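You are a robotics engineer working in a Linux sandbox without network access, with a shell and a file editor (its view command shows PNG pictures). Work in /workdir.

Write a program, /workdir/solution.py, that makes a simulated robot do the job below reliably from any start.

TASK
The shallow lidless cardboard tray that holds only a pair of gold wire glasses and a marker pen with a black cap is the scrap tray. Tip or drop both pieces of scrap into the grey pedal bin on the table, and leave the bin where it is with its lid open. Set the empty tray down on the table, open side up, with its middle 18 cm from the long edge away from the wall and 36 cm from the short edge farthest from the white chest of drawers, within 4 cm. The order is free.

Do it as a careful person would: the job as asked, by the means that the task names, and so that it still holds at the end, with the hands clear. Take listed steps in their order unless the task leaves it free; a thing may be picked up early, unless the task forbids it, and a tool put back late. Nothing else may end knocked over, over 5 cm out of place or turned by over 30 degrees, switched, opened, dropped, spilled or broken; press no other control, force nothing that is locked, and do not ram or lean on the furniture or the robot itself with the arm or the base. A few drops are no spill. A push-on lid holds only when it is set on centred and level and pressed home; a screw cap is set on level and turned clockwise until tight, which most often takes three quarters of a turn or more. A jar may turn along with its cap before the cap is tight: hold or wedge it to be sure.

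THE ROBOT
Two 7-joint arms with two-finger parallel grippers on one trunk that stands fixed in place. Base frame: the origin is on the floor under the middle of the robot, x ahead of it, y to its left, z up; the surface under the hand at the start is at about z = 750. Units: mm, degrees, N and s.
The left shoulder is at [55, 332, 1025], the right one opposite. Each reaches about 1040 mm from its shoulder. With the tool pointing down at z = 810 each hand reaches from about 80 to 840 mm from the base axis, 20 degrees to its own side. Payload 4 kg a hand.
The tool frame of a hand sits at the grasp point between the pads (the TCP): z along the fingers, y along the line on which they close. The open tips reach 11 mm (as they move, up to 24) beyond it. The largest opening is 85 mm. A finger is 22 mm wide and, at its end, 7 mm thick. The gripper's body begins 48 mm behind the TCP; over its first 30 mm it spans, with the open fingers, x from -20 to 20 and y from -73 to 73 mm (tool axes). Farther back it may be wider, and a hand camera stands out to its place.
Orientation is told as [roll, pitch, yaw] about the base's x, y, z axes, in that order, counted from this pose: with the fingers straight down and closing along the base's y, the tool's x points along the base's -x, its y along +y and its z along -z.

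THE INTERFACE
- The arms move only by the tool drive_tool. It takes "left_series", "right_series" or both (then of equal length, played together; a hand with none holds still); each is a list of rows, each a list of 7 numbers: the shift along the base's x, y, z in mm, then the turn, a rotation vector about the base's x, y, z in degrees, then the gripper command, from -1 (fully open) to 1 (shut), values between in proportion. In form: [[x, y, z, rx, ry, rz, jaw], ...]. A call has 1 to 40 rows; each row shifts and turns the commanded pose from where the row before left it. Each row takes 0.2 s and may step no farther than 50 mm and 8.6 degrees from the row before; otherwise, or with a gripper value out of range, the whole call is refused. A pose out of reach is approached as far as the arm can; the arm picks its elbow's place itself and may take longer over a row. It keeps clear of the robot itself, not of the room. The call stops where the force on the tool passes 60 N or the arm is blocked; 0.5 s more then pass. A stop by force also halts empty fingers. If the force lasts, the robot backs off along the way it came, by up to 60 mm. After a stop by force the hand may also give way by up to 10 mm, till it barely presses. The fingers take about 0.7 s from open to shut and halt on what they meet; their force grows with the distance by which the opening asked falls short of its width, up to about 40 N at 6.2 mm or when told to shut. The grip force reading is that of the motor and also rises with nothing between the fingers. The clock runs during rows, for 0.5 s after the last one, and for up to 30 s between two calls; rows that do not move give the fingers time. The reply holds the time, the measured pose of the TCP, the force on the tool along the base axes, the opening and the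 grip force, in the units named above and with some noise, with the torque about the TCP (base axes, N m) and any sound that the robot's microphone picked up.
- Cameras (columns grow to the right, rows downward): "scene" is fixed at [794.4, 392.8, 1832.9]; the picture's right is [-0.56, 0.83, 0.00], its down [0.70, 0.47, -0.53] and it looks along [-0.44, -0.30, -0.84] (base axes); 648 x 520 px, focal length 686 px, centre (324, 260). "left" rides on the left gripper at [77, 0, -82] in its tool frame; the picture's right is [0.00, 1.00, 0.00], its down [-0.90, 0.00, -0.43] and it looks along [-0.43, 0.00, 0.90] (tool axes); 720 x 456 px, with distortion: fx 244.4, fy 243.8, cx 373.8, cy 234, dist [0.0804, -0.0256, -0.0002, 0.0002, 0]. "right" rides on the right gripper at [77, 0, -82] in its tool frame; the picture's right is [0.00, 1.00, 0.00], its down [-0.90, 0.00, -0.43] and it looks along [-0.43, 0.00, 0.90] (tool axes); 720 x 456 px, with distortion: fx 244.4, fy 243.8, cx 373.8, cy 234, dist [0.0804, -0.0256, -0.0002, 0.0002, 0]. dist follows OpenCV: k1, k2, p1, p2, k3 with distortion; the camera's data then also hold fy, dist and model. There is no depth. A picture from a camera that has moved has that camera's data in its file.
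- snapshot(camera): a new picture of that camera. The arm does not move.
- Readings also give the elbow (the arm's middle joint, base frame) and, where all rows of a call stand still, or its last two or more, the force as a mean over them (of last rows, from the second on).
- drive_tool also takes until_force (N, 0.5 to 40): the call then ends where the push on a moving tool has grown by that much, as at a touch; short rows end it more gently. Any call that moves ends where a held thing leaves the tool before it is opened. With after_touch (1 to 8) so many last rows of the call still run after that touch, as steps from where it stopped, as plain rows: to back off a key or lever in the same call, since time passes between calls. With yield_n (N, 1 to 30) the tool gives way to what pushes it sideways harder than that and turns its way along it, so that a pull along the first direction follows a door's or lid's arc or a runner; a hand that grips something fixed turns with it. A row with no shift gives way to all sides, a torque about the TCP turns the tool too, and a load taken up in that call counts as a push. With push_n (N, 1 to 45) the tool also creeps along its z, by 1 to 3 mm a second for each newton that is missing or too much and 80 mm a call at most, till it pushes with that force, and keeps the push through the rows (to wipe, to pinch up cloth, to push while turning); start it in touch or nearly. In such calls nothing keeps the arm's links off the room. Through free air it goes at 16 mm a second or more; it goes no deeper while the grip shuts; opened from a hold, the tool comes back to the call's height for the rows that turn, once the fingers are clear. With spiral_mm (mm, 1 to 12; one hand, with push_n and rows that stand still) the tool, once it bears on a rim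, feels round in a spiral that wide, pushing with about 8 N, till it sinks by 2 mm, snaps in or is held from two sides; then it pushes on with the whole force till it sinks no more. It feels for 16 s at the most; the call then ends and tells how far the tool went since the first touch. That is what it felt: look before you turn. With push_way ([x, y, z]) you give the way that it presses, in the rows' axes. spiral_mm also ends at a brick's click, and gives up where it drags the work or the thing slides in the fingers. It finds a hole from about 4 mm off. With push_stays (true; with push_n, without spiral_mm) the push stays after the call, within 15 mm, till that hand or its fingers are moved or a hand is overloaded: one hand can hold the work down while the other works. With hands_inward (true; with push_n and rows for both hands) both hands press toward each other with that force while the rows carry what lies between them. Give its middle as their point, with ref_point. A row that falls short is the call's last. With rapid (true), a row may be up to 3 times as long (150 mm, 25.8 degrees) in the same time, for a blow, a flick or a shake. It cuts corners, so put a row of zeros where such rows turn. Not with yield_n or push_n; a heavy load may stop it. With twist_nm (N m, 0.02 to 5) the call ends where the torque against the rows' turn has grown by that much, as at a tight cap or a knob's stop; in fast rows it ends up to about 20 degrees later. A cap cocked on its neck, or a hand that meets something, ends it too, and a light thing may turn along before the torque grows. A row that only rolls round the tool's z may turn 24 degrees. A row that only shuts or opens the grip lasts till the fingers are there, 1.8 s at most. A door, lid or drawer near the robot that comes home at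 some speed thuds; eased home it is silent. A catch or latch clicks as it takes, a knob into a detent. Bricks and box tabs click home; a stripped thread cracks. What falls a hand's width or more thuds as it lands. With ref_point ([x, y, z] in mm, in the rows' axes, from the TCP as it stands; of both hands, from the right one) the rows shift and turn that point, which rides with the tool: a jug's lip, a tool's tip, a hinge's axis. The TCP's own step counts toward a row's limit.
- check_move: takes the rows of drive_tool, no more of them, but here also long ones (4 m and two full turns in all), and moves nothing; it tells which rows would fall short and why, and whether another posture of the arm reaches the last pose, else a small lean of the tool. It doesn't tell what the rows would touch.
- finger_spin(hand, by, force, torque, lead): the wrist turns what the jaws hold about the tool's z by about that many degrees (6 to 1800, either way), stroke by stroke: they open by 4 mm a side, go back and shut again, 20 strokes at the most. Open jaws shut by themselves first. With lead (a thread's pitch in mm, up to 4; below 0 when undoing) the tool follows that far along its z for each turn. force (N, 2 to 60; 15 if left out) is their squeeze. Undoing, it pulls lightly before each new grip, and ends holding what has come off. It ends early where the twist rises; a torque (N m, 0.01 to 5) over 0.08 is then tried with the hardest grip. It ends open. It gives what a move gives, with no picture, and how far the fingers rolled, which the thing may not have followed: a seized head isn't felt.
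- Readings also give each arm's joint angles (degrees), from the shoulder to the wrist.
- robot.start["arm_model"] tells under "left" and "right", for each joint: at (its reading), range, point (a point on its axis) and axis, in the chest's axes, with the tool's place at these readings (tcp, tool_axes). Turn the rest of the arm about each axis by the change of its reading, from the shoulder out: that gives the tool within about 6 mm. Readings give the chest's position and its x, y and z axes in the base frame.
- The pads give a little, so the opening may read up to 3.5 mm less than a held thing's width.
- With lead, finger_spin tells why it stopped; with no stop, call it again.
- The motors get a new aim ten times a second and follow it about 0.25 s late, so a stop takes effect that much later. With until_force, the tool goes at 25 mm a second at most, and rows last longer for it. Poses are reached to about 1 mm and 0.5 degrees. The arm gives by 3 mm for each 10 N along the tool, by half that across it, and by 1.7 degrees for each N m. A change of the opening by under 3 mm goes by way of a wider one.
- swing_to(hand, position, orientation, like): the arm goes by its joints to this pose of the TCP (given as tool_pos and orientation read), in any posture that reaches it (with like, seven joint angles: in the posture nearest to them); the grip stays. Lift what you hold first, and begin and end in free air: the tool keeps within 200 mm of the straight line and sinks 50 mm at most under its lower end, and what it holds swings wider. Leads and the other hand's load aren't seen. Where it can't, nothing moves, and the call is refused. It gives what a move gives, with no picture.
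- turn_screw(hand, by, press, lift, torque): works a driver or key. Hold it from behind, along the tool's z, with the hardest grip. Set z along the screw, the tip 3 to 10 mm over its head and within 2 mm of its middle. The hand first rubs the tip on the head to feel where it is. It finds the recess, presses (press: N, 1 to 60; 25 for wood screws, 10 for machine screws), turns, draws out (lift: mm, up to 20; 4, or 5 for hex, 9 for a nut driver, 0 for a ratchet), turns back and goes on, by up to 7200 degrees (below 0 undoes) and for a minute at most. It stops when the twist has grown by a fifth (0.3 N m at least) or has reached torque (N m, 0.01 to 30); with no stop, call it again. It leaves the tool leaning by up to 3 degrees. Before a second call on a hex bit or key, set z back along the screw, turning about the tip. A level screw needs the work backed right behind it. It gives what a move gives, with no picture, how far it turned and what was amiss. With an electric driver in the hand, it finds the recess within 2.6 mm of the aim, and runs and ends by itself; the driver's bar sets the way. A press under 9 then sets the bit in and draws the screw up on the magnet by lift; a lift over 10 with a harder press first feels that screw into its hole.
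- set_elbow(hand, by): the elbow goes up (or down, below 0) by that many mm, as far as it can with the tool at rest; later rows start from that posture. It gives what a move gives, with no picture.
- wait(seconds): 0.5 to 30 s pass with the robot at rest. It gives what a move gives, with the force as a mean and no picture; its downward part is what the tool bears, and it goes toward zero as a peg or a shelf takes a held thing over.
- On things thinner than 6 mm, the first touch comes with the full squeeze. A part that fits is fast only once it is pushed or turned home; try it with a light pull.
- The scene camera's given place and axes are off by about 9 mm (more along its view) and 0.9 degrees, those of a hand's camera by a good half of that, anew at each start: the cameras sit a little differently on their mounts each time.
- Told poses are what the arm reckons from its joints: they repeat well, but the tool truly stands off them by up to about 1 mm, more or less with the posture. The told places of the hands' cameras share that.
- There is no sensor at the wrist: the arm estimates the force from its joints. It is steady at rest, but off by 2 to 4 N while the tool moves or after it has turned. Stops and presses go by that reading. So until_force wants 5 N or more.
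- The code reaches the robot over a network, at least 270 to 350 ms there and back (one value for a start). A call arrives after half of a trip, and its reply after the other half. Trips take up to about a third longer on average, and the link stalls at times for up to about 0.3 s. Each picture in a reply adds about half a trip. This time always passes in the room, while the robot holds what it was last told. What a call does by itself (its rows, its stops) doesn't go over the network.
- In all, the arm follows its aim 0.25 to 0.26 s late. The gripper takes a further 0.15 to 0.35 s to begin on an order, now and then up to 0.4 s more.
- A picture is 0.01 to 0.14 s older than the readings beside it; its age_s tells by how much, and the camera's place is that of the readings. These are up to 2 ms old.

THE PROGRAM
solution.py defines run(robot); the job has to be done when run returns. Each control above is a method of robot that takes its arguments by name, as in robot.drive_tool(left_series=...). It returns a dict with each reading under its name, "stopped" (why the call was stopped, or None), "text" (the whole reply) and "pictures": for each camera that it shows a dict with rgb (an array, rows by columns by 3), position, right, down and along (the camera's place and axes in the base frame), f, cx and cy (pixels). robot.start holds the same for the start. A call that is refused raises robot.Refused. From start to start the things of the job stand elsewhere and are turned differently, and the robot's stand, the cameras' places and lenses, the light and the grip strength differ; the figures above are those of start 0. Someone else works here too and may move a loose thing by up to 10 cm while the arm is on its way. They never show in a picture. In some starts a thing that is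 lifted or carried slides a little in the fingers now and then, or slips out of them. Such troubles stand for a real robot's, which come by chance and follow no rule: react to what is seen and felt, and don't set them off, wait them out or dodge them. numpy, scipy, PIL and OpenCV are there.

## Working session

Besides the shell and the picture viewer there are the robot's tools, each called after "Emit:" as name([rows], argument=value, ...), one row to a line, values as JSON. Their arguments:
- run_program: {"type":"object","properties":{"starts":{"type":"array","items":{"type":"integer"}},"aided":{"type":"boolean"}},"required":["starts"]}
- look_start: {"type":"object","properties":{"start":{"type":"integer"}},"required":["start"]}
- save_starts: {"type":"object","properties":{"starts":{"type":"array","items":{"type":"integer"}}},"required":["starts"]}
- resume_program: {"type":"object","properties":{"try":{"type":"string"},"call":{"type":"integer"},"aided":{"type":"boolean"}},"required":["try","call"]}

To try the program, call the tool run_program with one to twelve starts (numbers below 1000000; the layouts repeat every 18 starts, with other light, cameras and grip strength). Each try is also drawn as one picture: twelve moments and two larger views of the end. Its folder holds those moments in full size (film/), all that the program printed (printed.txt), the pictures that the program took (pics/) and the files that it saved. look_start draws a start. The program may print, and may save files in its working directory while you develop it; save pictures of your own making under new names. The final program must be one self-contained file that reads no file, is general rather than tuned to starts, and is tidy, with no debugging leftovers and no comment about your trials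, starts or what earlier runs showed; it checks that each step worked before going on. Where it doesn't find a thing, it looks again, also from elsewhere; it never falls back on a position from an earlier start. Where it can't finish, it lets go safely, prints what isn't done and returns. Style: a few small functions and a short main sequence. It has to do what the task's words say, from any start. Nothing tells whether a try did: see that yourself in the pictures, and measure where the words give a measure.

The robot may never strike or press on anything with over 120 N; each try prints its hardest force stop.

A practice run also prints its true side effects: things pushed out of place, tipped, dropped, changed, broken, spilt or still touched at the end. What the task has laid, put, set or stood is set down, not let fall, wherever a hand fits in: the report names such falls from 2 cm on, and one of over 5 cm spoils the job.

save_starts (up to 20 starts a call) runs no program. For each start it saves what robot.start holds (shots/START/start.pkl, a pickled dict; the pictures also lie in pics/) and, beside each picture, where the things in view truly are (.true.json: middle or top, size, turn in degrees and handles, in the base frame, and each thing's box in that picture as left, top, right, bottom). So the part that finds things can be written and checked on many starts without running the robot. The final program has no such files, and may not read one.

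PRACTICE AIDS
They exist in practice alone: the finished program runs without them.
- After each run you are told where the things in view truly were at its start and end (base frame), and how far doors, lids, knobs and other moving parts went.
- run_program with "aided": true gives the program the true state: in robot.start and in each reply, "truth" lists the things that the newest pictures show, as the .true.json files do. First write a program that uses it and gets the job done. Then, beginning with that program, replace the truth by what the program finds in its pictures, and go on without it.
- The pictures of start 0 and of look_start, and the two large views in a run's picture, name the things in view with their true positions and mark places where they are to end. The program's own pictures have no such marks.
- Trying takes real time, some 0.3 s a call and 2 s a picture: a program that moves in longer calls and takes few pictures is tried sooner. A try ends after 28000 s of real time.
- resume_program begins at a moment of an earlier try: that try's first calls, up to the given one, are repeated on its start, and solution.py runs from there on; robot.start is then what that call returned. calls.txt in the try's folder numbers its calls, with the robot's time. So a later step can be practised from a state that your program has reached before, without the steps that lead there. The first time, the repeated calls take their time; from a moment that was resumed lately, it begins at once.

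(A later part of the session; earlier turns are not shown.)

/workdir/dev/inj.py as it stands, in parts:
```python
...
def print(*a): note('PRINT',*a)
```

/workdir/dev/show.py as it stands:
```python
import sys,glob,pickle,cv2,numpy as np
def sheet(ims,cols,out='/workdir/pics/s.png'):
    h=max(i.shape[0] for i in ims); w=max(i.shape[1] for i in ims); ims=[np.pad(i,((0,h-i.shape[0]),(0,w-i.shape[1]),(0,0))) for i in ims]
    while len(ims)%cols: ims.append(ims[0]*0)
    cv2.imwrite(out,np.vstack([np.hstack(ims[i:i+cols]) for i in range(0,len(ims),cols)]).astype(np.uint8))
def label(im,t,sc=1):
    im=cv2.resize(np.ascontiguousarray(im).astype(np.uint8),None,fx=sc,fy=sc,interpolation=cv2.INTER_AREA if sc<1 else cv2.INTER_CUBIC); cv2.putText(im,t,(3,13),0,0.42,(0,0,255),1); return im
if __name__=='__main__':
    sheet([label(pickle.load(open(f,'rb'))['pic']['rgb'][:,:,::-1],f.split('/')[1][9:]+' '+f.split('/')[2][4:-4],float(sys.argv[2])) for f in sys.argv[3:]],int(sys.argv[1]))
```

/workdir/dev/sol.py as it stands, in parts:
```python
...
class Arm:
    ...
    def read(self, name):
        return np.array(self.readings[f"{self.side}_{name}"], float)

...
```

```bash
cd /workdir/dev && cat > final_sheet.py <<'E'
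import sys,glob,json,cv2,numpy as np
from show import sheet,label
ims=[]
for r in sorted(glob.glob(f'/workdir/runs/{sys.argv[1]}_*')):
    P=sorted(glob.glob(r+'/pics/*.png')); n=r.split('start')[1]
    last=max(i for i,p in enumerate(P) if 'scene' in p)
    over=[p for q,p in zip(P[last:],P[last+1:]) if 'left' in q and 'right' in p and json.load(open(p[:-3]+'json'))['position'][2]>1090]
    print(n,len(over),repr(open(r+'/printed.txt').read()[:200]))
    ims+=[label(cv2.resize(np.clip(cv2.imread(p)*1.5,0,255),(240,152),interpolation=cv2.INTER_AREA),n) for p in over[-2:]]
    ims.append(label(cv2.resize(cv2.imread(sorted(glob.glob(r+'/film/11_*'))[0])[110:],(240,152),interpolation=cv2.INTER_AREA),n))
sheet(ims,6,f'/workdir/pics/final{sys.argv[1]}.png')
E
python final_sheet.py 019; python final_sheet.py 020
```

```text
1008 2 'discard: the pair of glasses is not in the fingers\n'
1009 2 ''
1010 2 ''
1011 2 ''
1012 2 ''
1013 2 ''
1014 2 ''
1015 2 ''
1016 2 ''
1017 2 'discard: the pair of glasses is not in the fingers\ndiscard: the fingers met something on the way down\n'
1018 2 ''
1019 2 ''
1020 2 ''
1021 2 ''
1022 2 ''
1023 2 ''
1024 2 ''
1025 2 ''
```

View /workdir/pics/final019.png

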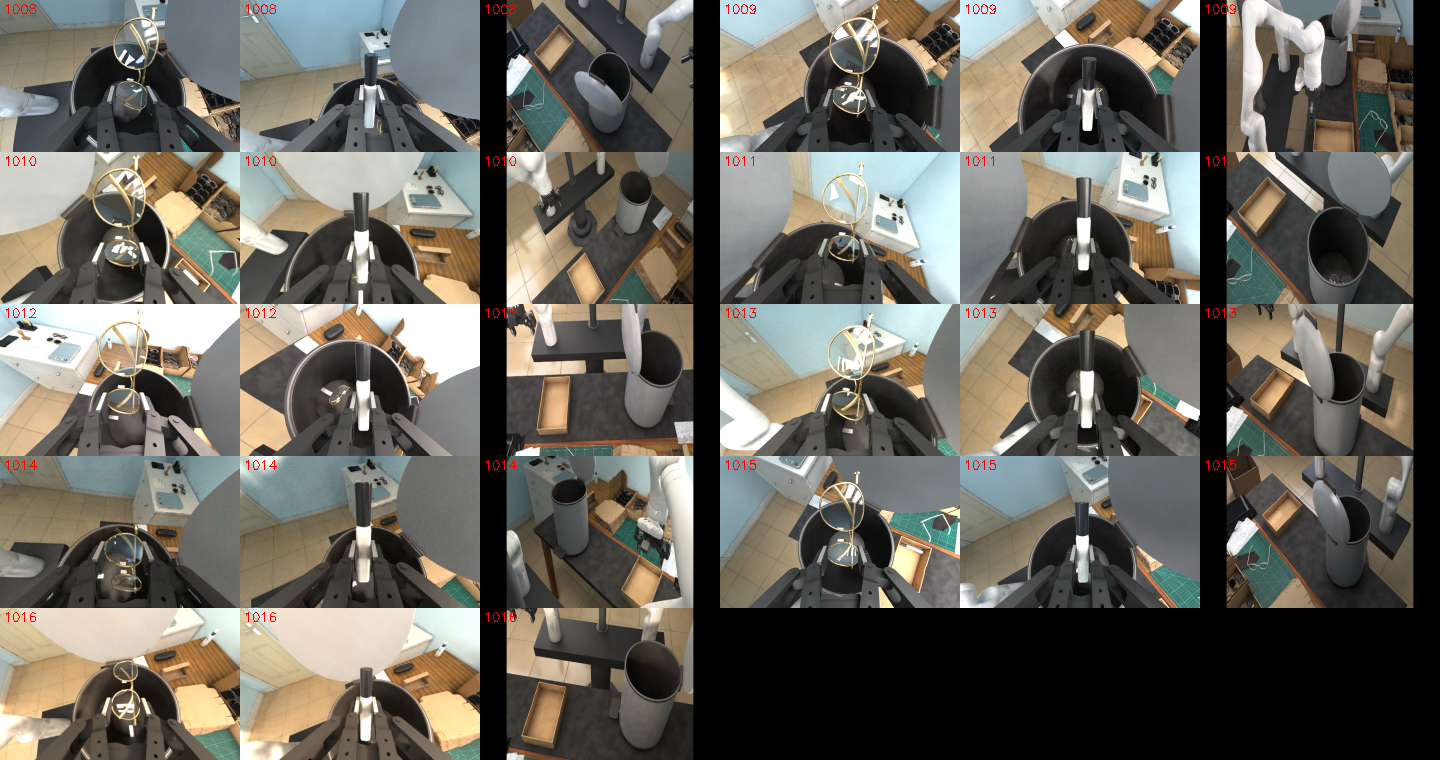

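View /workdir/pics/final020.png

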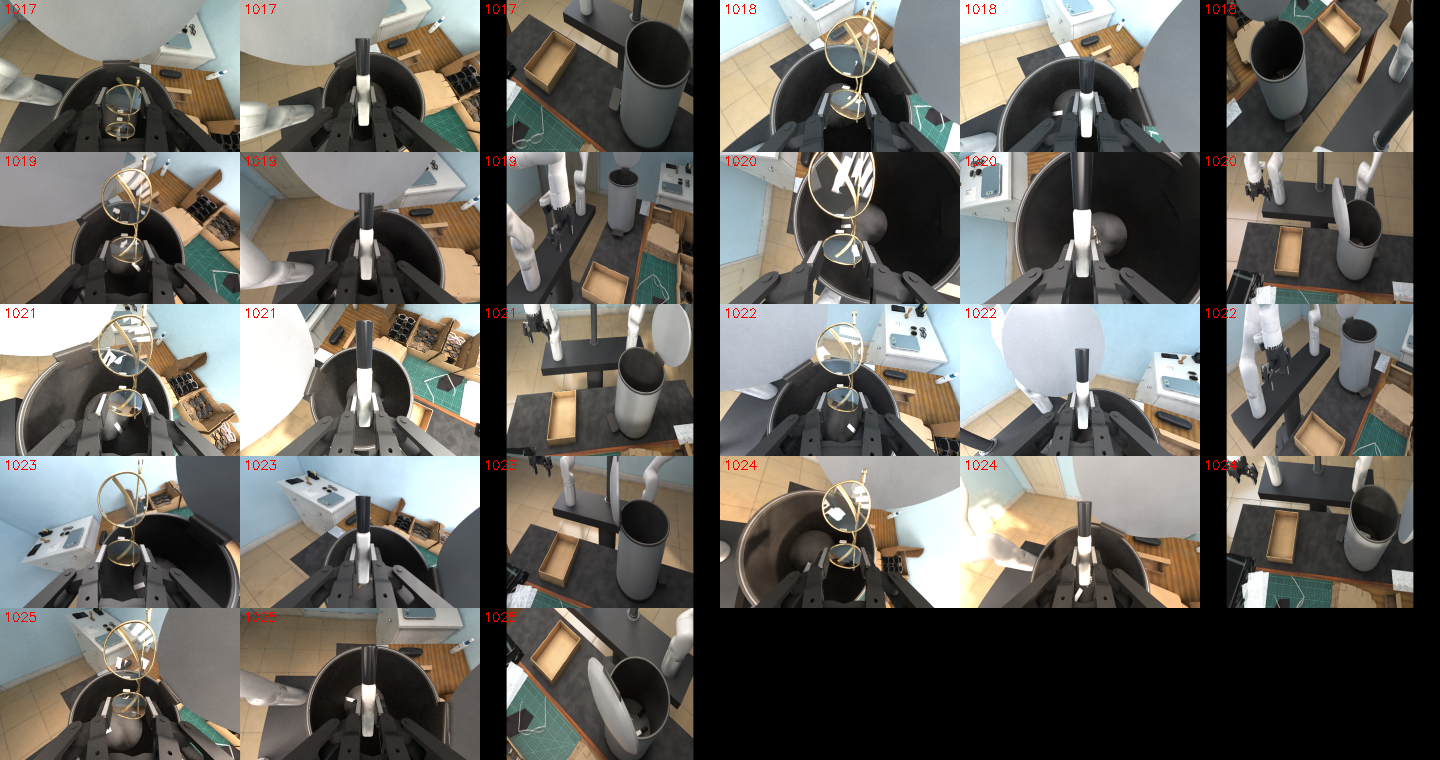

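```bash
cd /workdir/dev && python - <<'E'
import glob,cv2
from show import sheet,label
ims=[]
for r,n in (('019_start1008',3),('020_start1017',7)):
    P=sorted(glob.glob(f'/workdir/runs/{r}/pics/*.png')); last=max(i for i,p in enumerate(P) if 'scene' in p)
    ims+=[label(cv2.imread(p)[:330,130:610],r[-4:]+' '+p.split('/')[-1][:3],.55) for p in [p for p in P[last:] if 'right' in p][:n]]
    print(r,''.join({'snapshot':'P','swing_to':'s','drive_tool':'d'}.get(l.split()[-1],'') for l in open(f'/workdir/runs/{r}/calls.txt')))
sheet(ims,5)
E
cd ..; cmp solution.py runs/020_start1025/solution.py && echo "final file is the one tried"
```

```text
019_start1008 PPPssPsssPsPPsPsssssssPPPPssPsPddddddPsdPsPdddddPsssPdsssPPsPsssPddddddsssdPsPdddddPsssPdsssPsPssPsPdddddddddsssdPsss
020_start1017 PPPssssPsPsPPssPssPsssssPPPPssPsPdddddPsdPsPddddPsdPsssPdddddPsssPdsssPPsPsssPddddddsssdPsPdddddPsssPdsssPsPssPsPdddddddddsssdPssssss
final file is the one tried
```

View /workdir/pics/s.png

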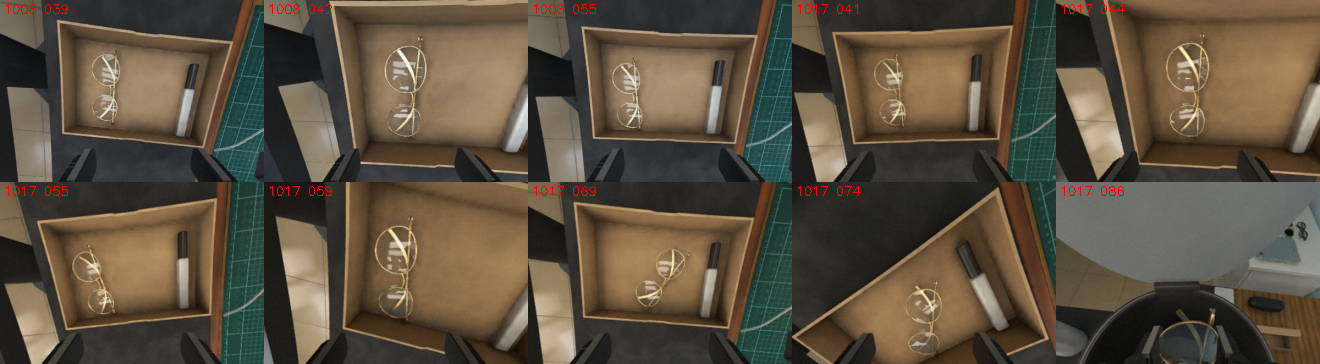

